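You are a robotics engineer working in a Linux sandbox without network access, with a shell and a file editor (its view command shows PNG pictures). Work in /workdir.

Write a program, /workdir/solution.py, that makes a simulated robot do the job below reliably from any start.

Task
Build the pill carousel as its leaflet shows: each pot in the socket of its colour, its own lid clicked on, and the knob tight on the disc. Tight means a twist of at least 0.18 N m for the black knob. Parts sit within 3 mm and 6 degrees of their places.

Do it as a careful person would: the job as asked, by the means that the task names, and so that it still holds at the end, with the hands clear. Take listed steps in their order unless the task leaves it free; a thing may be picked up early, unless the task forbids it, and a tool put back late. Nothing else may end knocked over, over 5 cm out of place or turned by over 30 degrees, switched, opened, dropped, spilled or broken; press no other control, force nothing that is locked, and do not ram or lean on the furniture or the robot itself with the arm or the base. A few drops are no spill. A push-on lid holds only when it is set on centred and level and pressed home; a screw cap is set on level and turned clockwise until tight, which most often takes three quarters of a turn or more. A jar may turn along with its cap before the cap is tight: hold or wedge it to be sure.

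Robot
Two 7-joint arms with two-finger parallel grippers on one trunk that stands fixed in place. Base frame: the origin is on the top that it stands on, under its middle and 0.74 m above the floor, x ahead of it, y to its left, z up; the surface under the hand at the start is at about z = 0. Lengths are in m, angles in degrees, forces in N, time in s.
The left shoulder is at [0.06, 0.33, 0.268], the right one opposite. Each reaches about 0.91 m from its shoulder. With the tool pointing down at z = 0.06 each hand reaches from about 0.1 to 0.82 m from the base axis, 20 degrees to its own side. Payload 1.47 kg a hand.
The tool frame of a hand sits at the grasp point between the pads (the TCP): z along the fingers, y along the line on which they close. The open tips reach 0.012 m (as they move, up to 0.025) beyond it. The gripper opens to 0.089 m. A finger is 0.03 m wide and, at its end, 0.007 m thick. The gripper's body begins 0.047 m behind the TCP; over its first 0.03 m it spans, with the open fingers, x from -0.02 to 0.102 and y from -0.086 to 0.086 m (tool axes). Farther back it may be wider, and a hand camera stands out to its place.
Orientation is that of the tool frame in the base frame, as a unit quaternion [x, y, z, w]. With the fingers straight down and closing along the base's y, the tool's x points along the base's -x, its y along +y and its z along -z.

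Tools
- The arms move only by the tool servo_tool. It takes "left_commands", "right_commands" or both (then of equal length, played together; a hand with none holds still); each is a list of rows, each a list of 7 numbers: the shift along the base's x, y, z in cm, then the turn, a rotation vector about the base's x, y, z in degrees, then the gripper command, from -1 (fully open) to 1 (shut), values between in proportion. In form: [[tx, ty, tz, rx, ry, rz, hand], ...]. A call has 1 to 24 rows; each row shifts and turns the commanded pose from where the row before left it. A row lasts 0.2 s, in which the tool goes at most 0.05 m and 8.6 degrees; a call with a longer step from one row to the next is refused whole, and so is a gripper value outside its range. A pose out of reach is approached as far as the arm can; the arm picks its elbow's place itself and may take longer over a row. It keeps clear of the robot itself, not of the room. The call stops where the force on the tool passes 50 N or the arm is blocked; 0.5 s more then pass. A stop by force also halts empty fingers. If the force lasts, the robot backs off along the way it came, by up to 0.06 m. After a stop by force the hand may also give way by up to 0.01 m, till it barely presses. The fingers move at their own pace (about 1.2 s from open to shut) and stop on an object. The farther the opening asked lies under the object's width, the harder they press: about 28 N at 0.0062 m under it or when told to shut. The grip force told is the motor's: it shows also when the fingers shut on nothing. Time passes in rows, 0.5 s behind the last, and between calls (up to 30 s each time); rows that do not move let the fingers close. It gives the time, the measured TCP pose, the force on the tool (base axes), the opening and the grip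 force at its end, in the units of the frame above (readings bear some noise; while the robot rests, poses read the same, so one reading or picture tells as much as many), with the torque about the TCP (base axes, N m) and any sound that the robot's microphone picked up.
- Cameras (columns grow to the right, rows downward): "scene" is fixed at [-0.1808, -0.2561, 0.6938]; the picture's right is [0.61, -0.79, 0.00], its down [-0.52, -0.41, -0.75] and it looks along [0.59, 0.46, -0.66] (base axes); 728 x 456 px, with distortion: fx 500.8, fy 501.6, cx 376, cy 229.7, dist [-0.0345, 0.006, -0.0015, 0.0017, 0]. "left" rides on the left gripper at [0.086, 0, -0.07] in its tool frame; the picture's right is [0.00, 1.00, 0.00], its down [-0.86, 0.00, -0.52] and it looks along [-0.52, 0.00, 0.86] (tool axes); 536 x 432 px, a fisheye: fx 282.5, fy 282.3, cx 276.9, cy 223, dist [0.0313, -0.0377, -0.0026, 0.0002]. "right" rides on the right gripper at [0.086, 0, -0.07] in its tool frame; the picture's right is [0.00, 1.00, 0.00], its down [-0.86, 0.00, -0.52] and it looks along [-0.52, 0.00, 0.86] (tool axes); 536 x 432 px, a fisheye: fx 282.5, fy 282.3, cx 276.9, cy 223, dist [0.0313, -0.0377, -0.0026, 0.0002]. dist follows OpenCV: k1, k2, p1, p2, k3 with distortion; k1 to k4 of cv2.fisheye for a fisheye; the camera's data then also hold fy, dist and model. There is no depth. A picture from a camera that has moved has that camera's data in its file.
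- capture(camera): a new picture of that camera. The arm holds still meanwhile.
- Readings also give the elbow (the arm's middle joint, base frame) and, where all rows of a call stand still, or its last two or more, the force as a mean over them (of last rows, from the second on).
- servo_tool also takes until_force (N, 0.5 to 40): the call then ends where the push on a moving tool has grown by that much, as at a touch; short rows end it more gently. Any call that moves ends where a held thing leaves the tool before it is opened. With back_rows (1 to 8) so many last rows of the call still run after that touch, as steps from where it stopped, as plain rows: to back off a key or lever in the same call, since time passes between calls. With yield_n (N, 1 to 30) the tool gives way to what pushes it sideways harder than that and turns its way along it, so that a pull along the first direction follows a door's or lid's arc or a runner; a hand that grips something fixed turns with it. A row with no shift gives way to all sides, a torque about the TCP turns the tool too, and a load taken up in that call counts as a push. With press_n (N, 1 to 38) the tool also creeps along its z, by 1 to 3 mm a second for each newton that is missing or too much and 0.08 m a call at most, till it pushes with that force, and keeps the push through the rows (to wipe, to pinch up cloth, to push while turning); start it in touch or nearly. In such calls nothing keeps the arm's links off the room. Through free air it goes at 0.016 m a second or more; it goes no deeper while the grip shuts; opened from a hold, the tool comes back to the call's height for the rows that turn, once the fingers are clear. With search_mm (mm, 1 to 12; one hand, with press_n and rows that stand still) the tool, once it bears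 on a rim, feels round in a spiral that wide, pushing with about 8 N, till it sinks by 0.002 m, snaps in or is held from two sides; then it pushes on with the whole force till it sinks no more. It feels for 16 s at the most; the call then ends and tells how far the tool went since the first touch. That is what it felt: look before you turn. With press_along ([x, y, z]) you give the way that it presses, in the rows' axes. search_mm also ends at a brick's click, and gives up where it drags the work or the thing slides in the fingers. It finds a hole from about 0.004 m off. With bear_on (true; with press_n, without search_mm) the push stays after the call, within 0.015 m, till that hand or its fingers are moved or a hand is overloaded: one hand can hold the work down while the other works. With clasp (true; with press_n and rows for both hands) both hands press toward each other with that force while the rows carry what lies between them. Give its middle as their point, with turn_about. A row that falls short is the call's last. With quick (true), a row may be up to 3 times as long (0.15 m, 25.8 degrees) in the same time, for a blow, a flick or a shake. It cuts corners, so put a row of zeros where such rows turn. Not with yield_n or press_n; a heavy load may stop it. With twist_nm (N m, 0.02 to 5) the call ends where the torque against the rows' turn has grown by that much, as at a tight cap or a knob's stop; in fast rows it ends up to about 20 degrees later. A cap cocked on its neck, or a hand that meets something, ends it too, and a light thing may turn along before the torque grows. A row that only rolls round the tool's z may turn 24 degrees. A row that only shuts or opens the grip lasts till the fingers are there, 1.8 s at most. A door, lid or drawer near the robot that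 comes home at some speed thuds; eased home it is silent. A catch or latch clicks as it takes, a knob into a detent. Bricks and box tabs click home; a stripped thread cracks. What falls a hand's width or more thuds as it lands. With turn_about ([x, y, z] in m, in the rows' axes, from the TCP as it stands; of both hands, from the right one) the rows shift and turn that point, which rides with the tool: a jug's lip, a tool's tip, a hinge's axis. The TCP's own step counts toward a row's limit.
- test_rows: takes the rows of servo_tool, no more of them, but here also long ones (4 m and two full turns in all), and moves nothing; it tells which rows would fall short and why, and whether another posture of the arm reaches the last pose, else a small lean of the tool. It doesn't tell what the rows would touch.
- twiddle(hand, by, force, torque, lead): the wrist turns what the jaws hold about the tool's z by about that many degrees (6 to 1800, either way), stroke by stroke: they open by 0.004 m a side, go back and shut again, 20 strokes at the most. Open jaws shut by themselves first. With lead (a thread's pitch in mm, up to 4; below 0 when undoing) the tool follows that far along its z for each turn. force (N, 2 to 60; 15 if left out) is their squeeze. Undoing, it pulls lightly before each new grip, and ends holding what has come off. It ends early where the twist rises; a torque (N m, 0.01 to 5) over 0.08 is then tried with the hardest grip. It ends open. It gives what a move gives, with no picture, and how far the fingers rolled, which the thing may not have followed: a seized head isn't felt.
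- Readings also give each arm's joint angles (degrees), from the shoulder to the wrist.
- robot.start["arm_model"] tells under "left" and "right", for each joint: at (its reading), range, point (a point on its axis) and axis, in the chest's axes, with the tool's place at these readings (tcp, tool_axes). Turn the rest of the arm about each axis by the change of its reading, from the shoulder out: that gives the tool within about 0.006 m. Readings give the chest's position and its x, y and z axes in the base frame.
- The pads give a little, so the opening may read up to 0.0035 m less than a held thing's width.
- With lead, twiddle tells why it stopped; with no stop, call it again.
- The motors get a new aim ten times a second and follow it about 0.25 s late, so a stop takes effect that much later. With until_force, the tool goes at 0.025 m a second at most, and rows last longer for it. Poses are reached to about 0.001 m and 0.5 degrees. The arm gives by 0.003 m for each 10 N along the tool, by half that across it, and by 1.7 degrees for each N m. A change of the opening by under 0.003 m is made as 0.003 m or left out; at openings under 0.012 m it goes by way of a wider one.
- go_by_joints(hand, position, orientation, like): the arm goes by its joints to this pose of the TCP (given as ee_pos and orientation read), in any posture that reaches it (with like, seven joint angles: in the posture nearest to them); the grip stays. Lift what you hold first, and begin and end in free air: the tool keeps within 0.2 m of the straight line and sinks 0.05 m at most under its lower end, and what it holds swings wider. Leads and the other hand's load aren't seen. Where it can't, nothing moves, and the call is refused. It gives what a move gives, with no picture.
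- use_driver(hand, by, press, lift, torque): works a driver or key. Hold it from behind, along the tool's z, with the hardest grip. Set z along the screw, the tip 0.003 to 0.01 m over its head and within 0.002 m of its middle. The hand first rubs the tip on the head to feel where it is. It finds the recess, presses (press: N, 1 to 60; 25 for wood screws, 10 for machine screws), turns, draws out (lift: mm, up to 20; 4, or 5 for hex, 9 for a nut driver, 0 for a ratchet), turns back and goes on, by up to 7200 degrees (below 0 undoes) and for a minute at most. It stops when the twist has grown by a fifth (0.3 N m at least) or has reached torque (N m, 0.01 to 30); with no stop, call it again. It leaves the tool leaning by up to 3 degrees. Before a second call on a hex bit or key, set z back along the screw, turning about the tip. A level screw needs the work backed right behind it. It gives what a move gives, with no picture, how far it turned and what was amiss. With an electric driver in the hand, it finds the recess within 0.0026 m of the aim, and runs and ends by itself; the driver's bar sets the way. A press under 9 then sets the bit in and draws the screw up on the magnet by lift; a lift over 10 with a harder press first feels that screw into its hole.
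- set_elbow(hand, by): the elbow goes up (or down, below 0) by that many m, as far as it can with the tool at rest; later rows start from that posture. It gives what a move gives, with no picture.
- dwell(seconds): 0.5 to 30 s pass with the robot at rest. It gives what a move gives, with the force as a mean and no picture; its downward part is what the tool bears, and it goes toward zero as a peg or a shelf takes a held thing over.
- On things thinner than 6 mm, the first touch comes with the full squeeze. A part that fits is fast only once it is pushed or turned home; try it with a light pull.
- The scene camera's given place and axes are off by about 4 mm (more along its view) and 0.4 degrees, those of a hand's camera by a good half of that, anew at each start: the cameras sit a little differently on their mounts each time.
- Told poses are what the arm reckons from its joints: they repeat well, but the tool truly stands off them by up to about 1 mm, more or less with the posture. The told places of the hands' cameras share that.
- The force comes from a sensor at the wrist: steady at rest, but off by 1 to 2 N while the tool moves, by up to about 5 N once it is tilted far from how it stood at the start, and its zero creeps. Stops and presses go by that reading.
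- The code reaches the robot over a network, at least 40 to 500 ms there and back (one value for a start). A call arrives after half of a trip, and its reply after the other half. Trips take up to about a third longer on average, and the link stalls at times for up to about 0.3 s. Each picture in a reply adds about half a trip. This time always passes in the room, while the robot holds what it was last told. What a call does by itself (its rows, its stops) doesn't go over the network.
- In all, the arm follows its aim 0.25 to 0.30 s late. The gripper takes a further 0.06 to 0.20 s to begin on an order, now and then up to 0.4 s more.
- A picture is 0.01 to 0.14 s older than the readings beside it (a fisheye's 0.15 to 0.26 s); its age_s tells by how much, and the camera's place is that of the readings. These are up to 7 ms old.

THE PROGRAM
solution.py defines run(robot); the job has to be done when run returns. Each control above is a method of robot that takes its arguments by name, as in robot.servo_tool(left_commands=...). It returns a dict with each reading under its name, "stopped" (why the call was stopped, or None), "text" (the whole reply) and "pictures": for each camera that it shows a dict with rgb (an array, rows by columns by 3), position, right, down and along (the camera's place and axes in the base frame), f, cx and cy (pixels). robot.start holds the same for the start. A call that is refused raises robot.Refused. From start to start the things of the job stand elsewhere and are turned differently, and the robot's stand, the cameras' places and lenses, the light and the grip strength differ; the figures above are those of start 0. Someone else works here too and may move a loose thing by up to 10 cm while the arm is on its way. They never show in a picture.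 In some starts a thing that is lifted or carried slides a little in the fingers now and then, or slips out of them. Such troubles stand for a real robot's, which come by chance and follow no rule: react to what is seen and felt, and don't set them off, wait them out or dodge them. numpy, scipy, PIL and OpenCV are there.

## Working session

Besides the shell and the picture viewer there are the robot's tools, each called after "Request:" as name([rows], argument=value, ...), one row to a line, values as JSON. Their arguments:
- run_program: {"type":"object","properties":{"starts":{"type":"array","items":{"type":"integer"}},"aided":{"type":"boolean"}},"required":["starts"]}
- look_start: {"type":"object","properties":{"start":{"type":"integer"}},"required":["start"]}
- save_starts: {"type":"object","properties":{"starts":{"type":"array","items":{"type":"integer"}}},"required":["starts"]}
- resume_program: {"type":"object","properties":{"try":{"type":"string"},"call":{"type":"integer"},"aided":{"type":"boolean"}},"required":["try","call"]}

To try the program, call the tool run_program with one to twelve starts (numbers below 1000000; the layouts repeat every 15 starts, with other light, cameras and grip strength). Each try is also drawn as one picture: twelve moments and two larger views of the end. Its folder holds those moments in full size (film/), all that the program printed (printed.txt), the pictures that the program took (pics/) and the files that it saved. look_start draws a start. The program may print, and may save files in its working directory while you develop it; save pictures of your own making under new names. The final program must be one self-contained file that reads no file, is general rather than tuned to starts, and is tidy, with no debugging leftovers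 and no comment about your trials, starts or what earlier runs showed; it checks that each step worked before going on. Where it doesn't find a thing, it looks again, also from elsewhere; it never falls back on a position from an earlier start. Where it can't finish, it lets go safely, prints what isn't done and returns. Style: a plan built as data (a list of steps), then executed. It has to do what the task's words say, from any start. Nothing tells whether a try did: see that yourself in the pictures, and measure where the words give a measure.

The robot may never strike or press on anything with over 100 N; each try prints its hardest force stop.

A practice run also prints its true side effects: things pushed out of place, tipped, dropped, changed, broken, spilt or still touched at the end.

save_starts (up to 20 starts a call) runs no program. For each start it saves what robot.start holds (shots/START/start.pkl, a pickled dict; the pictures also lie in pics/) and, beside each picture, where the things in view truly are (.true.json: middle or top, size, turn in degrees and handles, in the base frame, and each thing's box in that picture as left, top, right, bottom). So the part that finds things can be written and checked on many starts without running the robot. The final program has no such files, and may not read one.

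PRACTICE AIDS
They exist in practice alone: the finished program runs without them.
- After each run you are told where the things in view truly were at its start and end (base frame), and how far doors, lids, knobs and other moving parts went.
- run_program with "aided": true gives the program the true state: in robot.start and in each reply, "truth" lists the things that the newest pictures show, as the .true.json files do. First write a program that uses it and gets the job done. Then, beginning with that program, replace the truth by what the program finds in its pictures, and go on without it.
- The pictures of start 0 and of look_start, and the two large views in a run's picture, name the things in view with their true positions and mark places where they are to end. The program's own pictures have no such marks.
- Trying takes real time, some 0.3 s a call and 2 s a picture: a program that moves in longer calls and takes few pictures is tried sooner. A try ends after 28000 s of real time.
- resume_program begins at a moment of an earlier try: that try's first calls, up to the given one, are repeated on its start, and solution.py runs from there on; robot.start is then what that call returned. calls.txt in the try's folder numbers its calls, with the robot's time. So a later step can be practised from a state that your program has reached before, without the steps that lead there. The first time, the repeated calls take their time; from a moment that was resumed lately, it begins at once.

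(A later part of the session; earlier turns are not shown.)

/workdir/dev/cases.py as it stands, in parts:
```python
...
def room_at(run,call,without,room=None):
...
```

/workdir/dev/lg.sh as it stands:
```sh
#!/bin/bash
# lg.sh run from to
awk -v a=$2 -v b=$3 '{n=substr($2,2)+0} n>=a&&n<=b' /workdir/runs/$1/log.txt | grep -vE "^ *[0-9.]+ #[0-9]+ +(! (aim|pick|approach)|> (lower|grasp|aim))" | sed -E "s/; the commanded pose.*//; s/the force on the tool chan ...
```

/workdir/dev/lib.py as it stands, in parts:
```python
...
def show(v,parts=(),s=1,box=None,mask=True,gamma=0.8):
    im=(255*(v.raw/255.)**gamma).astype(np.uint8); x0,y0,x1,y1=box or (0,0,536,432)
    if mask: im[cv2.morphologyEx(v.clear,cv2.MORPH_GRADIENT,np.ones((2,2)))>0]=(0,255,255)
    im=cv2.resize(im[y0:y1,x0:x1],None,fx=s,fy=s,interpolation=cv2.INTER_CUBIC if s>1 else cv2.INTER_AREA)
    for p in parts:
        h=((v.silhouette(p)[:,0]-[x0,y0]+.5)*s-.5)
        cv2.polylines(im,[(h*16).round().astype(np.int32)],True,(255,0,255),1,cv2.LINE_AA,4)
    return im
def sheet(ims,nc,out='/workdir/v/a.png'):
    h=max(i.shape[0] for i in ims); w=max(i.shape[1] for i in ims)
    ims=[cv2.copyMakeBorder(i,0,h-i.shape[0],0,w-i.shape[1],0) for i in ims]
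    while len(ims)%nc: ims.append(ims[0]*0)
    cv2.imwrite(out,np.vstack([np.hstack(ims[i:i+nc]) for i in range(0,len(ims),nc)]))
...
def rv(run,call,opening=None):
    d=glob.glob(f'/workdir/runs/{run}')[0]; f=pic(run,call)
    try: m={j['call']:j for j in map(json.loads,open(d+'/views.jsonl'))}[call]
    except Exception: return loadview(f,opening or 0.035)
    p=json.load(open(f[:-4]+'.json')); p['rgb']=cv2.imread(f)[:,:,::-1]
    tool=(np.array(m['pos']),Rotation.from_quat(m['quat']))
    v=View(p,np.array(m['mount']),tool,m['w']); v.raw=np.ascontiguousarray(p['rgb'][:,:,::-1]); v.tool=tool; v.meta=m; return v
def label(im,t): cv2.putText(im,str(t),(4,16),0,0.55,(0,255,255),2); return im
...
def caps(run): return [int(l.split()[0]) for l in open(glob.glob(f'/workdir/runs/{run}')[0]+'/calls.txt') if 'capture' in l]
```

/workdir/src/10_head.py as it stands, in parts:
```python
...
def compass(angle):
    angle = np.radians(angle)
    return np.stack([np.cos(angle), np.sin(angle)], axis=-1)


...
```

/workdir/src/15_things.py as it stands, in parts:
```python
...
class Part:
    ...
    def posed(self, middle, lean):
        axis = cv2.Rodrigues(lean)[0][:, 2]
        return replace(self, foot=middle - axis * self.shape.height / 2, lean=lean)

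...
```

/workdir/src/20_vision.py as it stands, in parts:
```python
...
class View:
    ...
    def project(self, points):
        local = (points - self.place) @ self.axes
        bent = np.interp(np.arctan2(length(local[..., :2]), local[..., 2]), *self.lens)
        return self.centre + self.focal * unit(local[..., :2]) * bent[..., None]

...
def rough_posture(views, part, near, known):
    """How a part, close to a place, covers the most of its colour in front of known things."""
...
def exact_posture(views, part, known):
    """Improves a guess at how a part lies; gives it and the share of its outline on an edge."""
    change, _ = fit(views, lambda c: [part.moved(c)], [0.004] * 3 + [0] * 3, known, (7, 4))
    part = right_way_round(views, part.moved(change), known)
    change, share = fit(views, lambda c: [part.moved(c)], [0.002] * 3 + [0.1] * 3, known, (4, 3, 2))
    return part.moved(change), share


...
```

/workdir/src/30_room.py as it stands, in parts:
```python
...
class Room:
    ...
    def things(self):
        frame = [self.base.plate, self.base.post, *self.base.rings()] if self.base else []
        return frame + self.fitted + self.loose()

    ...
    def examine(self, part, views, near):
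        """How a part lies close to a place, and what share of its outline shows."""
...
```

```bash
cd /workdir/dev && ./lg.sh 025_start47 390 400 200; echo; ./lg.sh 025_start49 402 412 200; echo; ./lg.sh 025_start51 584 597 200
```

```text
 768.9 #390 . servo 1 [0.2753,0.3332,0.0664] F [0.0,0.6,-0.2] Tz 0.01 w 0.0337 0.1 ez 0.496 
 771.1 #391 . servo 6 [0.275,0.3332,0.1232] F [0.4,0.8,-0.3] Tz -0.02 w 0.0337 0.1 ez 0.4559 
 772.5 #392 . servo 2 [0.2755,0.3327,0.1263] F [0.1,0.5,-0.3] Tz -0.01 w 0.0337 0.1 ez 0.455 
 772.5 #392 > look_at_base 
 776.5 #394 . servo 12 [0.2898,0.3136,0.1502] F [0.1,0.7,-0.4] Tz -0.01 w 0.0337 0.2 ez 0.495 
 776.5 #394 < approach [ 0.2894 0.3134 0.15 55.8514 1. ] [(0,0.8)] [-4.149 0.23 0.15 60. 1. ] J[ 24 -50 -20 168 -18 62 75]
 778.7 #395 . servo 1 [0.2898,0.3136,0.1501] F [0.1,0.5,-0.3] Tz -0.01 w 0.0887 0.1 ez 0.495 
 778.7 #396 . capture TRUTH carousel base [0.273,0.334,0.041] 0 143.0; red pill pot [0.234,0.281,0.03] 0 ; orange pill pot [0.207,0.332,0.03] 0 ; yellow pill pot [0.231,0.384,0.03] 0 ; green pill pot 
 778.7 #396 fit [-0.6 1.84 -0.24 0. ] 0.25
 778.7 #396 fit [ 1.71 0.26 0.22 -11.14] 0.87
 778.7 #396 < measure_base True [0.2737 0.3343] 233.36
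 778.7 #396 ! move_base Trouble('the left arm did not arrive')
 778.7 #396 ! seat Trouble('the left arm did not arrive')
 778.7 #396 ! fit_lid Trouble('the left arm did not arrive')
 778.7 #396 > recover 
 780.8 #397 . servo 1 [0.2898,0.3136,0.1501] F [0.1,0.7,-0.3] Tz 0.0 w 0.0887 0.1 ez 0.495 
 780.8 #397 > fit_lid orange lid@[ 0.1537 0.0712 -0. ]
 780.8 #397 > seat orange lid@[ 0.1537 0.0712 -0. ]
 780.8 #397 > move_base [ 0.0008 -0.0015 0. ],-85.0000
 780.8 #397 > look_at_base 
 786.3 #399 . servo 20 [0.2885,0.3565,0.1498] F [0.0,0.6,-0.3] Tz 0.0 w 0.0887 0.1 ez 0.403 
 786.3 #399 < approach [ 0.2885 0.356 0.15 -83.5131 1. ] [(0,1.3)] [ 6.487 0.23 0.15 -90. 1. ] J[ 45 -69 -50 164 -46 80 -51]
 786.3 #400 . capture 
 786.3 #400 fit [-0.05 -0.3 0.44 1.31] 0.90
 786.3 #400 < measure_base True [0.2737 0.334 ] 233.44

 674.1 #402 . servo 18 [0.1611,0.2093,0.0521] F [-0.7,-1.4,1.6] Tz -0.15 w 0.064 0.1 ez 0.4671 
 675.3 #403 . servo 2 [0.1615,0.2084,0.0543] F [-0.9,-1.5,1.3] Tz -0.19 w 0.064 0.1 ez 0.4659 
 675.3 #403 < approach [ 0.1439 0.2533 0.0271 111.2965 60. ] [(6,8.1)] [-42.456 0.114 0.027 153.753 60. ] J[-49 -43 114 141 21 86 145]
 675.3 #404 . capture TRUTH blue pot lid [0.366,0.261,0.045] 0 
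 675.3 #404 fit [-0.43 0.69 0.09 0. 0. 0. ] 1.00
 675.3 #404 < measure orange lid@[ 0.1385 0.2671 -0. ] = [-0.0004 0.0007 0. ] 
 680.2 #406 . servo 16 {uf: 6.0} [0.143,0.2549,0.0268] F [-0.8,-1.6,1.6] Tz -0.16 w 0.064 0.0 ez 0.4663 
 682.4 #407 . servo 1 [0.1431,0.2547,0.0268] F [-0.8,-1.7,1.9] Tz -0.17 w 0.0416 21.4 ez 0.4663 
 682.4 #407 < grasp = True 
 683.5 #408 . servo 5 [0.143,0.2547,0.0307] F [-0.8,-1.7,1.1] Tz -0.18 w 0.0416 21.8 ez 0.468 SHORT: row 1 (row 1: the arm would meet the robot's body; short by 0.011 m and 0.0 degrees)
 683.5 #408 ! seat Trouble('out of reach')
 683.5 #408 ! fit_lid Trouble('out of reach')
 683.5 #408 > recover 
 684.5 #409 . servo 1 [0.1431,0.2547,0.0307] F [-0.7,-1.7,1.2] Tz -0.18 w 0.0416 21.8 ez 0.468 
 686.5 #411 . servo 4 [0.152,0.2304,0.0456] F [-0.7,-1.6,1.5] Tz -0.17 w 0.0416 21.7 ez 0.4691 
 686.5 #411 > set_down 

1105.5 #584 . servo 23 [0.2782,0.3485,0.1235] F [0.3,-0.3,0.0] Tz 0.01 w 0.034 0.0 ez 0.4868 
1105.5 #584 < approach [ 0.2787 0.3487 0.0635 -48.694 0. ] [(0,-9.2)] [ 4.876 0.219 0.064 -53.57 0. ] J[ 18 -52 -26 172 -24 59 -35]
1109.8 #585 . servo 17 {uf: 6.0} [0.2788,0.3482,0.0634] F [0.3,-0.1,0.0] Tz 0.02 w 0.034 0.1 ez 0.528 
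1112.2 #586 . servo 1 [0.2792,0.3484,0.0637] F [0.0,-0.1,0.6] Tz -0.02 w 0.018 22.8 ez 0.528 
1112.2 #586 < grasp = True 
1117.1 #587 . servo 20 [0.2786,0.3495,0.066] F [-8.9,1.8,9.3] Tz -0.07 w 0.0176 22.8 ez 0.5371 
1119.9 #588 . servo 1 [0.2785,0.3495,0.0659] F [0.1,0.1,-0.1] Tz 0.0 w 0.0337 0.0 ez 0.5371 
1121.8 #589 . servo 5 [0.2789,0.3485,0.123] F [0.5,-0.1,0.1] Tz 0.0 w 0.0337 0.0 ez 0.5031 
1123.1 #590 . servo 2 [0.2784,0.3499,0.126] F [0.0,0.0,-0.2] Tz 0.01 w 0.0337 0.1 ez 0.501 
1123.1 #590 > look_at_base 
1128.6 #592 . servo 20 [0.2879,0.3607,0.1504] F [0.3,-0.1,0.1] Tz 0.0 w 0.0337 0.1 ez 0.479 
1128.6 #592 < approach [ 0.2879 0.3608 0.15 -22.2918 1. ] [(0,0.6)] [ 7.708 0.23 0.15 -30. 1. ] J[ 19 -54 -28 168 -25 63 -10]
1130.5 #593 . servo 1 [0.2879,0.3606,0.1504] F [0.3,0.0,0.1] Tz 0.0 w 0.0884 0.0 ez 0.479 
1130.5 #594 . capture TRUTH carousel base [0.276,0.347,0.041] 0 -154.0; red pill pot [0.306,0.288,0.03] 0 ; orange pill pot [0.249,0.287,0.03] 0 ; yellow pill pot [0.212,0.331,0.03] 0 ; green pill pot
1130.5 #594 fit [-1.95 -2.39 -0.52 0. ] 0.33
1130.5 #594 fit [ 0.64 0.25 -0.14 10.64] 0.94
1130.5 #594 < measure_base True [0.2766 0.3462] 296.61
1130.5 #594 ! move_base Trouble('the left arm did not arrive')
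1130.5 #594 > recover 
1132.5 #595 . servo 1 [0.2879,0.3606,0.1504] F [0.3,0.0,0.1] Tz 0.0 w 0.0884 0.1 ez 0.479 
1132.5 #595 > move_base [0. 0. 0.],72.5390
1132.5 #595 > look_at_base 
1135.9 #597 . servo 10 [0.2862,0.3687,0.1497] F [0.2,-0.4,0.1] Tz 0.0 w 0.0884 0.1 ez 0.449 
1135.9 #597 < approach [ 0.2868 0.3682 0.15 -80.4515 1. ] [(0,1.1)] [ 9.548 0.23 0.15 -90. 1. ] J[ 31 -60 -41 166 -36 70 -60]
```

```bash
cd /workdir/dev && ./lg.sh 025_start57 474 545 170 | grep -vE "fit \[|capture"
```

```text
 779.7 #474 . servo 22 [0.421,0.5717,0.073] F [-0.7,-0.4,-0.7] Tz 0.09 w 0.054 0.0 ez 0.3401 
 779.7 #474 < approach [ 0.4467 0.5431 0.0337 -47.5943 45. ] [(0,34.8)] [ 28.858 0.442 0.034 -76.452 45. ] J[ 50 -74 -102 132 -39 47 -74]
 779.7 #475 < measure black knob@[0.4544 0.5345 0.0234] = [-0. 0.0005 0. ] 
 784.3 #477 . servo 15 {uf: 6.0} [0.4469,0.5448,0.0335] F [-0.4,-0.5,-0.1] Tz 0.08 w 0.054 0.0 ez 0.3291 
 786.5 #478 . servo 1 [0.4469,0.5446,0.0334] F [-0.6,-0.5,0.0] Tz 0.09 w 0.0319 27.2 ez 0.3291 
 786.5 #478 < grasp = True 
 788.3 #479 . servo 5 [0.4467,0.5444,0.0752] F [-0.9,-0.4,-0.5] Tz 0.1 w 0.0319 27.4 ez 0.345 
 788.3 #479 > set_down 
 792.6 #481 . servo 15 [0.329,0.5442,0.0815] F [-1.0,-0.6,0.0] Tz -0.04 w 0.0319 27.3 ez 0.5078 
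 792.6 #481 < approach [ 0.3282 0.5432 0.0325 10.0303 -35. ] [(0,19.9)] [ 38.486 0.343 0.033 -28.456 -35. ] J[ 27 30 -62 124 11 74 -35]
 794.6 #482 . servo 6 [0.3285,0.5444,0.0771] F [-0.5,-0.4,-0.3] Tz -0.02 w 0.0319 26.8 ez 0.506 
 798.8 #483 . servo 18 {uf: 4.0} [0.3285,0.5436,0.0331] F [-0.7,-0.5,0.2] Tz -0.03 w 0.0319 26.9 ez 0.487 stopped in row 17 : TOUCH
 798.8 #483 < lower = 0.0006 
 800.3 #484 . servo 1 [0.3285,0.5436,0.0331] F [-0.8,-0.4,-0.1] Tz -0.02 w 0.042 0.0 ez 0.487 
 802.1 #485 . servo 5 [0.3593,0.5486,0.0784] F [-0.8,-0.6,-0.1] Tz -0.04 w 0.042 0.1 ez 0.495 
 802.1 #485 > search black knob@[0.31 0.54 0. ],[0.31 0.54 0. ]
 805.3 #487 . servo 10 [0.2911,0.5367,0.2198] F [-0.5,-0.5,-0.1] Tz 0.0 w 0.042 0.1 ez 0.468 
 805.3 #487 < approach [ 0.2903 0.5365 0.22 11.8828 8. ] [(0,0.3)] [ 41.883 0.309 0.22 -30. 8. ] J[ 9 -55 -44 151 -36 69 1]
 807.1 #488 . servo 1 [0.2912,0.5368,0.2199] F [-0.7,-0.4,-0.2] Tz 0.01 w 0.0887 0.1 ez 0.468 
 810.8 #491 . servo 10 [0.3014,0.5591,0.1406] F [-0.9,-0.7,-0.1] Tz 0.0 w 0.0887 0.0 ez 0.4669 
 810.8 #491 < approach [ 0.3008 0.559 0.14 -46.4356 0. ] [(0,0.5)] [ 43.564 0.332 0.14 -90. 0. ] J[ 29 -51 -67 148 -50 69 -50]
 814.8 #494 . servo 12 [0.2963,0.5352,0.14] F [-0.9,-0.6,-0.5] Tz 0.0 w 0.0887 0.1 ez 0.5112 
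 814.8 #494 < approach [ 0.2956 0.5352 0.14 26.0632 0. ] [(0,0.6)] [ 41.063 0.312 0.14 -15. 0. ] J[ 15 -40 -55 153 -38 59 16]
 819.4 #497 . servo 15 [0.3271,0.5279,0.1398] F [-1.1,-0.4,-0.3] Tz 0.0 w 0.0887 0.0 ez 0.5519 
 819.4 #497 < approach [ 0.3266 0.5284 0.14 126.6634 0. ] [(0,0.8)] [36.663 0.332 0.14 90. 0. ] J[ 2 -24 -39 151 -20 50 106]
 819.4 #498 likely -0.00 tilt 21
 819.4 #498 likely -0.48 tilt 159
 819.4 #498 likely -0.00 tilt 0
 819.4 #498 likely -0.36 tilt 180
 819.4 #498 < study black knob@None,[0.3137 0.5437 0.0105] = False TRUE None
 826.6 #500 . servo 24 [0.3236,0.1298,0.2194] F [-0.7,0.0,0.0] Tz 0.02 w 0.0887 0.1 ez 0.5101 
 829.7 #501 . servo 11 [0.2005,0.0306,0.2491] F [-1.2,-0.2,0.1] Tz 0.04 w 0.0887 0.1 ez 0.497 
 829.7 #501 < approach [ 0.1995 0.0309 0.25 -125. 20. ] [(0,0.0)] [-65. 0.33 0.25 -60. 20. ] J[101 -47 -40 148 -13 60 -52]
 833.7 #504 . servo 12 [0.5841,0.0353,0.3189] F [-1.1,0.1,-0.3] Tz 0.04 w 0.0887 0.1 ez 0.466 
 833.7 #504 < approach [ 0.5827 0.0355 0.32 -119.396 18. ] [(0,7.9)] [-29.396 0.6 0.32 -90. 18. ] J[ 164 -44 -112 65 -22 90 -77]
 837.9 #507 . servo 13 [0.3723,0.0188,0.1487] F [-1.1,-0.4,-0.2] Tz 0.0 w 0.0887 0.0 ez 0.557 
 841.0 #508 . go_by 0 {'hand': 'left','position': [0.34284271247461906,0.04715728752538101,0.17],'orientation': [0.38268343236508984,-0.9238795325112867,-5.65713056143850
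 845.0 #510 . servo 14 [0.5768,0.024,0.3197] F [-1.1,-0.5,-0.3] Tz 0.05 w 0.0887 0.0 ez 0.547 
 845.0 #510 < approach [ 0.5761 0.024 0.32 -45.6588 18. ] [(0,8.7)] [-30.659 0.6 0.32 -15. 18. ] J[ 22 10 7 95 4 58 -18]
 849.9 #513 . servo 16 [0.5648,0.0045,0.3192] F [-0.7,-0.4,-0.2] Tz -0.01 w 0.0887 0.1 ez 0.504 
 849.9 #513 < approach [ 0.5641 0.0046 0.32 57.16 18. ] [(0,8.4)] [-32.84 0.6 0.32 90. 18. ] J[ 42 27 -3 67 -16 88 97]
 849.9 #514 likely -0.00 tilt 49
 849.9 #514 likely -0.40 tilt 131
 849.9 #514 likely -0.00 tilt 0
 849.9 #514 likely -0.40 tilt 180
 849.9 #514 < study black knob@None,[ 0.6295 -0.0138 0.0625] = False TRUE None
 855.4 #516 . servo 13 [0.328,0.2601,0.1397] F [-1.0,-0.3,-0.3] Tz 0.0 w 0.0887 0.1 ez 0.5401 
 855.4 #516 < approach [ 0.3276 0.2601 0.14 75.3594 0. ] [(0,0.1)] [-14.641 0.277 0.14 90. 0. ] J[ 30 -34 -16 162 -12 52 99]
 859.4 #519 . servo 12 [0.3116,0.2788,0.1394] F [-0.9,0.0,-0.2] Tz 0.0 w 0.0887 0.1 ez 0.512 
 859.4 #519 < approach [0.3113 0.2782 0.14 3.3504 0. ] [(0,0.6)] [-11.65 0.257 0.14 15. 0. ] J[ 42 -43 -32 164 -25 57 35]
 864.0 #522 . servo 15 [0.3354,0.3,0.1393] F [-0.8,-0.4,-0.3] Tz 0.0 w 0.0887 0.1 ez 0.475 
 864.0 #522 < approach [ 0.3349 0.2994 0.14 -96.3467 0. ] [(0,0.8)] [ -6.347 0.277 0.14 -90. 0. ] J[ 60 -51 -53 159 -43 66 -55]
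 864.0 #523 < measure_base True [0.3259 0.2392] 6.92
 864.0 #523 likely -0.25 tilt 107
 864.0 #523 likely -0.00 tilt 73
 864.0 #523 likely -0.00 tilt 0
 864.0 #523 likely -0.52 tilt 180
 864.0 #523 likely -0.00 tilt 0
 864.0 #523 likely -0.50 tilt 180
 864.0 #523 < study black knob@None,[0.3312 0.2798 0.0162] = False TRUE None
 869.2 #525 . servo 11 [0.3391,0.1353,0.2794] F [-0.9,-0.2,-0.7] Tz 0.04 w 0.0887 0.1 ez 0.501 
 869.2 #525 < approach [ 0.3385 0.135 0.28 -35. 22. ] [(0,0.0)] [-35. 0.34 0.28 0. 22. ] J[ 58 -48 -19 152 -21 53 17]
 874.1 #528 . servo 16 [0.3345,0.2634,0.14] F [-0.7,-0.5,-0.1] Tz 0.01 w 0.0887 0.0 ez 0.461 
 874.1 #528 < approach [ 0.3335 0.2635 0.14 -133.6677 0. ] [(0,1.4)] [ -13.668 0.281 0.14 -120. 0. ] J[ 73 -54 -57 157 -47 69 -81]
 879.0 #531 . servo 16 [0.3013,0.2605,0.1903] F [-0.8,-0.6,-0.4] Tz 0.01 w 0.0887 0.0 ez 0.471 
 879.0 #531 < approach [ 0.3019 0.2606 0.19 -31.0173 5. ] [(0,1.9)] [-16.017 0.252 0.19 -15. 5. ] J[ 47 -56 -29 162 -25 67 7]
 883.6 #534 . servo 15 [0.3125,0.231,0.1401] F [-0.6,-0.7,-0.2] Tz 0.0 w 0.0887 0.1 ez 0.539 
 883.6 #534 < approach [ 0.3129 0.2308 0.14 68.5821 0. ] [(0,1.7)] [-21.418 0.272 0.14 90. 0. ] J[ 29 -34 -8 163 -6 52 94]
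 883.6 #535 < measure_base True [0.3259 0.2391] 7.11
 883.6 #535 likely -0.00 tilt 47
 883.6 #535 likely -0.33 tilt 133
 883.6 #535 likely -0.00 tilt 0
 883.6 #535 likely -0.53 tilt 180
 883.6 #535 likely -0.00 tilt 0
 883.6 #535 likely -0.42 tilt 180
 883.6 #535 < study black knob@None,[0.3188 0.2499 0.0162] = False TRUE None
 889.0 #537 . servo 14 [0.5998,0.0684,0.3199] F [-0.8,-0.5,-0.5] Tz -0.03 w 0.0887 0.0 ez 0.5051 
 889.0 #537 < approach [ 0.6 0.0684 0.32 64.1541 18. ] [(0,7.7)] [-25.846 0.6 0.32 90. 18. ] J[ 34 27 -2 67 -17 88 98]
 893.1 #540 . servo 12 [0.6057,0.0813,0.3208] F [-0.9,-0.6,-0.2] Tz 0.03 w 0.0887 0.1 ez 0.5469 
 893.1 #540 < approach [ 0.6059 0.0811 0.32 -9.5094 18. ] [(0,8.7)] [-24.509 0.6 0.32 15. 18. ] J[20 10 6 95 -7 58 20]
 897.6 #543 . servo 16 [0.6116,0.1098,0.3261] F [-4.7,0.7,1.0] Tz 0.17 w 0.0887 0.0 ez 0.53 stops so far: 1,the hardest at 56 N | stopped in row 15 : the force on the too
 897.6 #543 ! study Trouble('stopped in row 15 : the force on the tool passed its limit at 56 N (the readings are from after the stop)
 897.6 #543 ! search Trouble('stopped in row 15 : the force on the tool passed its limit at 56 N (the readings are from after the stop)
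 897.6 #543 ! set_down Trouble('stopped in row 15 : the force on the tool passed its limit at 56 N (the readings are from after the stop)
 897.6 #543 ! seat Trouble('stopped in row 15 : the force on the tool passed its limit at 56 N (the readings are from after the stop)
 897.6 #543 > recover 
 899.1 #544 . servo 1 [0.6104,0.1099,0.324] F [-3.5,-0.8,-1.5] Tz 0.06 w 0.088 0.1 ez 0.528 stops so far: 1,the hardest at 56 N
 899.1 #544 > seat black knob@None
 899.1 #544 > search black knob@None,[ 0.3259 0.2391 -0. ]
```

```bash
cd /workdir/dev && cat lib.py cases.py reg.py ed.py; ls ../runs/025_start57 ../runs/025_start57/pics | head -20
```

```text
import glob,json,pickle,sys,time,types
sys.path.insert(0,'/workdir/dev')
S=types.ModuleType('sol'); sys.modules['sol']=S
_src=''.join(open(f).read() for f in sorted(glob.glob('/workdir/src/[0-8]*.py')))
open('/tmp/sol_all.py','w').write(_src)
exec(compile(_src,'/tmp/sol_all.py','exec'),S.__dict__)
globals().update({k:v for k,v in S.__dict__.items() if not k.startswith('__')})
from lay import truth
np.set_printoptions(precision=4,suppress=True,linewidth=160)
R0=np.array([[0,1,0],[-0.8563,0,-0.5165],[-0.5165,0,0.8563]]).T
def loadview(f,opening=0.089,mount=np.zeros(6)):
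    if f.endswith('.pkl'): p=pickle.load(open(f,'rb'))['pic']
    else:
        p=json.load(open(f[:-4]+'.json')); p['rgb']=cv2.imread(f)[:,:,::-1]
    A=np.array([p['right'],p['down'],p['along']]).T@R0.T
    tool=(np.array(p['position'])-A@[0.086,0,-0.07],Rotation.from_matrix(A))
    v=View(p,mount,tool,opening); v.raw=np.ascontiguousarray(p['rgb'][:,:,::-1]); v.tool=tool; return v
def show(v,parts=(),s=1,box=None,mask=True,gamma=0.8):
    im=(255*(v.raw/255.)**gamma).astype(np.uint8); x0,y0,x1,y1=box or (0,0,536,432)
    if mask: im[cv2.morphologyEx(v.clear,cv2.MORPH_GRADIENT,np.ones((2,2)))>0]=(0,255,255)
    im=cv2.resize(im[y0:y1,x0:x1],None,fx=s,fy=s,interpolation=cv2.INTER_CUBIC if s>1 else cv2.INTER_AREA)
    for p in parts:
        h=((v.silhouette(p)[:,0]-[x0,y0]+.5)*s-.5)
        cv2.polylines(im,[(h*16).round().astype(np.int32)],True,(255,0,255),1,cv2.LINE_AA,4)
    return im
def sheet(ims,nc,out='/workdir/v/a.png'):
    h=max(i.shape[0] for i in ims); w=max(i.shape[1] for i in ims)
    ims=[cv2.copyMakeBorder(i,0,h-i.shape[0],0,w-i.shape[1],0) for i in ims]
    while len(ims)%nc: ims.append(ims[0]*0)
    cv2.imwrite(out,np.vstack([np.hstack(ims[i:i+nc]) for i in range(0,len(ims),nc)]))
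def pic(run,call):
    d=glob.glob(f'/workdir/runs/{run}')[0]
    caps=[int(l.split()[0]) for l in open(d+'/calls.txt') if 'capture' in l]
    fs=[f for f in sorted(glob.glob(d+'/pics/*.png'),key=lambda f:int(f.split('/')[-1].split('_')[0])) if '/000_' not in f]
    return fs[caps.index(call)-(len(caps)-len(fs))]
def rv(run,call,opening=None):
    d=glob.glob(f'/workdir/runs/{run}')[0]; f=pic(run,call)
    try: m={j['call']:j for j in map(json.loads,open(d+'/views.jsonl'))}[call]
    except Exception: return loadview(f,opening or 0.035)
    p=json.load(open(f[:-4]+'.json')); p['rgb']=cv2.imread(f)[:,:,::-1]
    tool=(np.array(m['pos']),Rotation.from_quat(m['quat']))
    v=View(p,np.array(m['mount']),tool,m['w']); v.raw=np.ascontiguousarray(p['rgb'][:,:,::-1]); v.tool=tool; v.meta=m; return v
def label(im,t): cv2.putText(im,str(t),(4,16),0,0.55,(0,255,255),2); return im
def survey_room(run,n=8):
    d=glob.glob(f'/workdir/runs/{run}')[0]
    caps=[int(l.split()[0]) for l in open(d+'/calls.txt') if 'capture' in l]
    V=[rv(run,c) for c in caps[:n]]; B=Builder.__new__(Builder); B.room=Room(); B.hold=None; B.room.identify(V); B.room.chart(V); return B,V
def mapim(H,P,s=5):
    im=cv2.applyColorMap((np.clip(H/0.27,0,1)*255).astype(np.uint8),cv2.COLORMAP_JET); im[H<0.005]=255
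    im=cv2.resize(im,None,fx=s,fy=s,interpolation=0)
    for p in P: cv2.circle(im,tuple((((p.foot[:2]-CORNER)/CELL+.5)*s).astype(int)),int(p.shape.radius/CELL*s),(0,0,0),1)
    return np.ascontiguousarray(im[::-1])
def caps(run): return [int(l.split()[0]) for l in open(glob.glob(f'/workdir/runs/{run}')[0]+'/calls.txt') if 'capture' in l]
from lib import *
import re
NAME=lambda p:{"pot": f"{p.colour} pill pot", "lid": f"{p.colour} pot lid", "disc": "grey locking disc"}.get(p.kind)
def loglines(run): return [l for l in open(f'/workdir/runs/{run}/log.txt') if re.match(r' *[\d.]+ #\d+',l)]
def room_at(run,call,without,room=None):
    log=[l for l in loglines(run) if int(l.split()[1][1:])<=call]
    b=[re.findall(r'-?[\d.]+',l.split('True')[1]) for l in log if '< measure_base' in l and 'True' in l][-1]
    m=[j for j in map(json.loads,open(f'/workdir/runs/{run}/views.jsonl')) if j['call']<=call][-1]
    room=room or Room(); room.set_base(Base(np.array([float(b[0]),float(b[1]),0]),float(b[2])))
    for p in room.parts.values():
        t=m['truth'].get(NAME(p))
        if str(p)==without: p.foot=None; target=p
        elif t and t[0][2]>0.025 and length(np.array(t[0][:2])-room.place(p)[:2])<0.005: room.fit(p)
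        elif t: p.foot=np.array([*t[0][:2],0.])
    return room,target,m['truth'].get(NAME(target))
def studies(pat):
    for d in sorted(glob.glob(f'/workdir/runs/{pat}')):
        run=d.split('/')[-1]; n=0
        try: L=loglines(run); cs=caps(run); json.loads(open(d+'/views.jsonl').readline())['truth']
        except Exception: continue
        if not any('> survey' in l for l in L[:3]): continue
        for l in L:
            if '< study' in l:
                call=int(l.split()[1][1:]); name=l.split('< study ')[1].split('@')[0]
                place=np.array([float(x) for x in l.split(',[')[1].split(']')[0].split()])
                ok='= True' in l; n+=not ok
                if ok or n<=4: yield run,call,name,place,ok,[c for c in cs if c<=call][-3:]
from cases import *
pat=sys.argv[1]; only=sys.argv[2] if len(sys.argv)>2 else ''
for run,call,name,place,ok,cs in studies(pat):
    if only not in name: continue
    room,part,t=room_at(run,call,name); V=[rv(run,c) for c in cs]; t0=time.time()
    seen,share=room.examine(part,V,place) if hasattr(room,'examine') else posture(V,part,place,room.things())
    err=(seen.middle-t[0]+[0,0,.0065*(part.kind=='disc')])*1e3 if t else seen.middle
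    print(run[:3]+run[9:],call,name,int(ok),'off %.0f'%(1e3*length(place[:2]-t[0][:2])) if t else '','share %.2f'%share,err.round(0 if t else 3),'tilt %.0f'%seen.tilt,t and t[1],flush=True)
def edit(f,*pairs):
    f='/workdir/src/'+f; s=open(f).read()
    for a,b in pairs:
        assert s.count(a)==1,(f,a,s.count(a)); s=s.replace(a,b)
    open(f,'w').write(s)
def between(f,a,b,new):
    f='/workdir/src/'+f; s=open(f).read(); i=s.index(a); j=s.index(b,i) if b else len(s); open(f,'w').write(s[:i]+new+s[j:])
../runs/025_start57:
calls.txt
film
film.png
log.txt
pics
printed.txt
solution.py
views.jsonl

../runs/025_start57/pics:
000_left.json
000_left.png
000_right.json
000_right.png
000_scene.json
000_scene.png
010_left.json
010_left.png
013_left.json
```

```bash
cd /workdir/dev && cat > a_tmp.py <<'E'
from cases import *
run='025_start57'
ims=[]
for call in (498,563,1176):
    cs=[c for c in caps(run) if c<=call]
    cs=cs[-3:] if call==498 else [c for c in cs if c<=call][-5:-2]
    V=[rv(run,c) for c in cs]
    room,part,t=room_at(run,call,'black knob')
    place=np.array([0.3137,0.5437,0.0105])
    r=rough_posture(V,part,place,room.things())
    seen,share=room.examine(part,V,place); print(call,cs,r.middle,r.tilt,seen.middle,seen.tilt,share)
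    for v in V:
        x,y=v.project(place).astype(int)
        ims.append(show(v,[seen],3,(x-50,y-50,x+50,y+50),False,0.5))
sheet(ims,3)
E
python3 a_tmp.py
```

```text
498 [492, 495, 498] [0.3143 0.5432 0.0122] 8.573526063812633 [0.3142 0.5429 0.0149] 4.234287120030805 0.5496688741721855
563 [550, 553, 557] [0.3145 0.5428 0.0166] 78.6753397471783 [0.3142 0.5426 0.0161] 101.27360875573004 0.8702290076335878
1176 [1163, 1166, 1169] [0.3143 0.5449 0.0099] 0.5528997887291559 [0.3133 0.5417 0.0128] 3.9230555966499208 0.5078125
```

View /workdir/v/a.png

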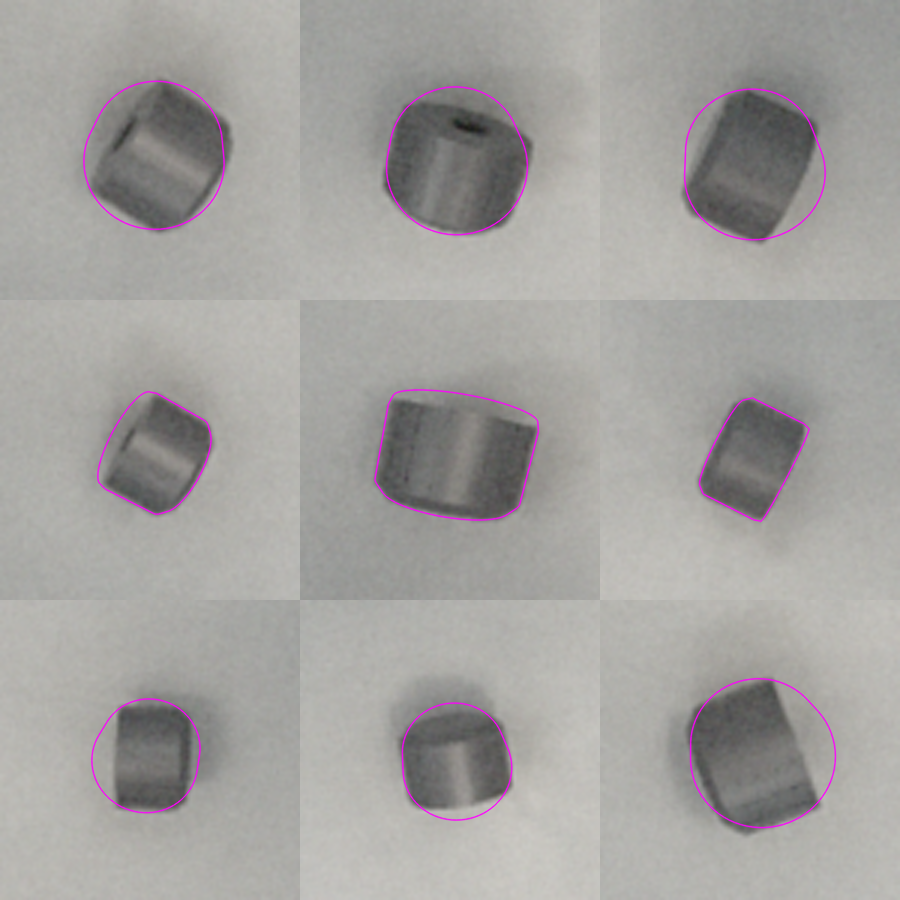

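```bash
cd /workdir/dev && cat > a_tmp.py <<'E'
from cases import *
run='025_start57'
ims=[]
for call in (498,1176,1209):
    cs=[c for c in caps(run) if c<=call]
    cs=cs[-3:] if call==498 else cs[-5:]
    V=[rv(run,c) for c in cs]
    room,part,t=room_at(run,call,'black knob')
    place=np.array([0.3137,0.5437,0.0162]) if call<1200 else np.array([0.3174,0.5315,0.0162])
    res=[]; t0=time.time()
    for az in range(0,180,30):
        g=part.posed(place,np.r_[np.pi/2*compass(az),0]); res.append(exact_posture(V,g,room.things()))
    print([(round(s,2),round(p.tilt)) for p,s in res],time.time()-t0)
    seen,share=max(res,key=lambda r:r[1]); print(call,seen.middle,seen.tilt,share)
    for v in V[-3:]:
        x,y=v.project(place).astype(int)
        ims.append(show(v,[seen],4,(x-38,y-38,x+38,y+38),False,0.5))
sheet(ims,3)
E
python3 a_tmp.py; grep -l knob ../shots/*/pics/*.true.json | head -3; grep -h -A12 '"black knob"' $(grep -l knob ../shots/*/pics/*.true.json | head -1) | tr -d ' \n' | cut -c1-400
```

```text
[(np.float64(0.39), 102), (np.float64(0.41), 91), (np.float64(0.37), 95), (np.float64(0.98), 90), (np.float64(0.85), 90), (np.float64(0.42), 88)] 0.1927931308746338
498 [0.313  0.5423 0.0167] 90.46544161576882 0.9797297297297297
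[(np.float64(0.9), 89), (np.float64(0.46), 90), (np.float64(0.5), 85), (np.float64(0.4), 93), (np.float64(0.42), 90), (np.float64(0.94), 90)] 0.3148970603942871
1176 [0.3135 0.5436 0.0169] 89.88711932543812 0.9428571428571428
[(np.float64(0.53), 87), (np.float64(0.92), 90), (np.float64(0.94), 90), (np.float64(0.36), 88), (np.float64(0.43), 91), (np.float64(0.51), 91)] 0.3031487464904785
1209 [0.3177 0.5312 0.0168] 89.94730814339273 0.9423076923076923
```

View /workdir/v/a.png

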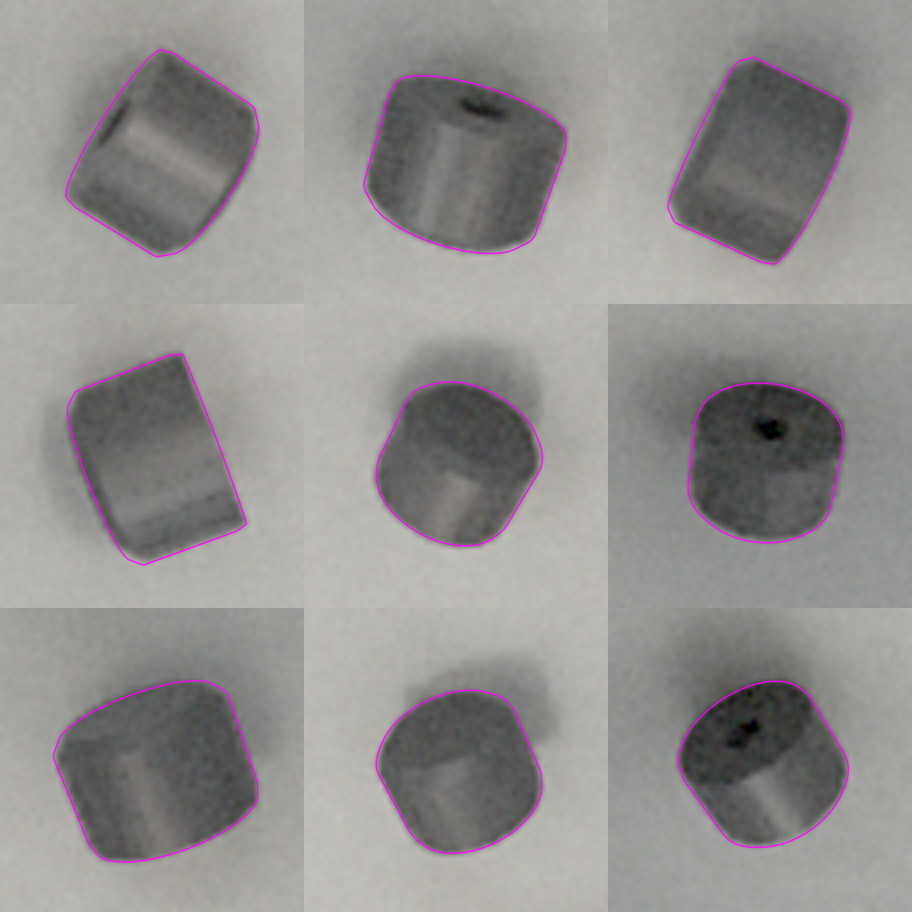

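```bash
cd /workdir/dev && ./lg.sh 025_start57 786 799 260 | grep -vE "fit \[|capture|likely"| head -9; ./lg.sh 025_start57 1040 1049 260 | grep -vE "fit \[|capture|likely" | head -7; grep -E "< study" ../runs/025_start57/log.txt | sed -E 's/.*@None,//; s/TRUE.*//' | tr -s ' ' | paste -sd' ' ; cat > a_tmp.py <<'E'
from cases import *
run='025_start57'
cs=[c for c in caps(run) if c<=543][-2:]+[c for c in caps(run) if c<=514][-2:]
ims=[label(show(rv(run,c),mask=False),c) for c in cs]
sheet(ims,2)
E
python3 a_tmp.py
```

```text
1306.0 #786 . servo 17 [0.3389,0.1345,0.2802] F [-1.2,-0.2,-0.8] Tz 0.04 w 0.0887 0.0 ez 0.504 stops so far: 1,the hardest at 56 N
1306.0 #786 < approach [ 0.3385 0.135 0.28 -35. 22. ] [(0,0.0)] [-35. 0.34 0.28 0. 22. ] J[ 15 -47 17 152 18 53 -15]
1311.4 #789 . servo 19 [0.6016,0.0709,0.3202] F [-1.4,-0.4,-1.5] Tz -0.07 w 0.0887 0.0 ez 0.4352 stops so far: 1,the hardest at 56 N
1311.4 #789 < approach [ 0.6013 0.0711 0.32 94.4376 18. ] [(0,11.2)] [-25.562 0.6 0.32 120. 18. ] J[ 16 48 45 37 -46 115 132]
1317.0 #792 . servo 20 [0.6109,0.0905,0.3204] F [-1.4,-0.1,-0.8] Tz 0.04 w 0.0887 0.0 ez 0.4849 stops so far: 1,the hardest at 56 N
1317.0 #792 < approach [ 0.6102 0.0906 0.32 -38.5205 18. ] [(0,11.0)] [-23.521 0.6 0.32 -15. 18. ] J[-41 42 90 92 -46 71 11]
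1321.3 #795 . servo 13 [0.3718,0.019,0.15] F [-1.1,-0.1,-0.8] Tz 0.0 w 0.0887 0.0 ez 0.4969 stops so far: 1,the hardest at 56 N
1324.2 #796 . go_by 0 {'hand': 'left','position': [0.34284271247461906,0.04715728752538101,0.17],'orientation': [0.8660254037844387,-0.49999999999999994,-3.0616169978683824e-17,5.3028761936245346e-17],'like': [26.999999999999996,-12.0,17.999999999999996,135.0,
1328.1 #798 . servo 13 [0.595,0.0996,0.3201] F [-1.1,-0.3,-0.8] Tz 0.01 w 0.0887 0.1 ez 0.482 the left wrist leant on something,up to 120 N | hardest press of base,trunk or arm so far: 60 N | stops so far: 2,the hardest at 56 N | stopped in row 13 : the arm wa
1747.1 #1040 . test left hand would fall short: row 5,6 (row 5: the arm would meet the robot's body; short by 0.025 m and 6.0 degrees; another posture of the arm reaches the last pose)
1752.5 #1042 . servo 17 [0.3704,0.0191,0.1505] F [-0.7,-0.9,-1.1] Tz 0.02 w 0.0887 0.0 ez 0.4541 hardest press of base,trunk or arm so far: 60 N | stops so far: 2,the hardest at 56 N
1755.1 #1043 . go_by 0 {'hand': 'left','position': [0.34284271247461906,0.04715728752538101,0.17],'orientation': [0.9238795325112866,0.38268343236508995,2.3432602026631502e-17,5.657130561438501e-17],'like': [26.999999999999996,-12.0,17.999999999999996,135.0,0.
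1758.8 #1045 . servo 13 [0.3385,0.1355,0.2804] F [-0.7,-1.0,-1.4] Tz 0.07 w 0.0887 0.1 ez 0.5089 hardest press of base,trunk or arm so far: 60 N | stops so far: 2,the hardest at 56 N
1758.8 #1045 < approach [ 0.3385 0.135 0.28 -35. 22. ] [(0,0.0)] [-35. 0.34 0.28 0. 22. ] J[ 41 -46 -5 153 -6 50 4]
1763.7 #1048 . servo 16 [0.594,0.099,0.3204] F [-0.4,-0.9,-1.2] Tz 0.0 w 0.0887 0.1 ez 0.4761 the left wrist leant on something,up to 64 N | hardest press of base,trunk or arm so far: 62 N | stops so far: 3,the hardest at 56 N | stopped in row 15 : the arm was
1763.7 #1048 ! study Trouble('stopped in row 15 : the arm was blocked (hand on something outside)
[0.4549 0.535 0.0105] = True middle [0.4545 0.5345 0.0129] tilt 179 az 4  [0.3137 0.5437 0.0105] = False  [ 0.6295 -0.0138 0.0625] = False  [0.3312 0.2798 0.0162] = False  [0.3188 0.2499 0.0162] = False  [0.3151 0.5342 0.0162] = True middle [0.3141 0.5426 0.0159] tilt 101 az -170  [0.3138 0.5446 0.0105] = False  [ 0.6291 -0.0132 0.0625] = False  [0.3185 0.2541 0.0105] = False  [0.6346 0.074 0.0625] = False  [0.3316 0.5002 0.0625] = False  [0.347 0.1701 0.0162] = False  [0.2476 0.5513 0.0625] = False  [-0.0027 0.2982 0.0162] = False  [0.3283 0.2824 0.0162] = False  [ 0.0845 -0.0164 0.0625] = False  [0.313 0.5469 0.0105] = False  [0.3252 0.492 0.0625] = False  [0.326 0.239 0.02 ] = False  [0.3495 0.2747 0.0162] = False  [0.1932 0.0788 0.0162] = False  [0.3143 0.542 0.0162] = False  [0.3152 0.4935 0.0625] = False  [0.3261 0.2392 0.02 ] = False  [0.1964 0.0798 0.0162] = False  [ 0.6239 -0.0133 0.0625] = False  [ 0.2176 -0.1941 0.0162] = False  [0.6343 0.0746 0.0625] = False  [0.3459 0.1724 0.0162] = False  [0.2475 0.5517 0.0625] = False  [0.2941 0.5588 0.0625] = False  [0.3249 0.518 0.0625] = False  [0.3349 0.2629 0.0162] = False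  [0.01 0.293 0.0105] = False  [0.3144 0.5399 0.0162] = False  [0.322 0.5012 0.0625] = False  [0.326 0.2391 0.02 ] = False  [-0. 0.2976 0.0162] = False  [0.3139 0.5425 0.0162] = False  [0.3191 0.4941 0.0625] = False  [0.3259 0.2391 0.02 ] = False  [ 0.6278 -0.0143 0.0625] = False  [0.3457 0.2779 0.0162] = False  [ 0.5281 -0.0282 0.0625] = False  [0.3452 0.1721 0.0162] = False  [0.2478 0.5514 0.0625] = False  [0.2944 0.5589 0.0625] = True middle [0.3136 0.543 0.0171] tilt 110 az -114  [0.3179 0.5322 0.0162] = True middle [0.3174 0.5315 0.0177] tilt 89 az 143 
```

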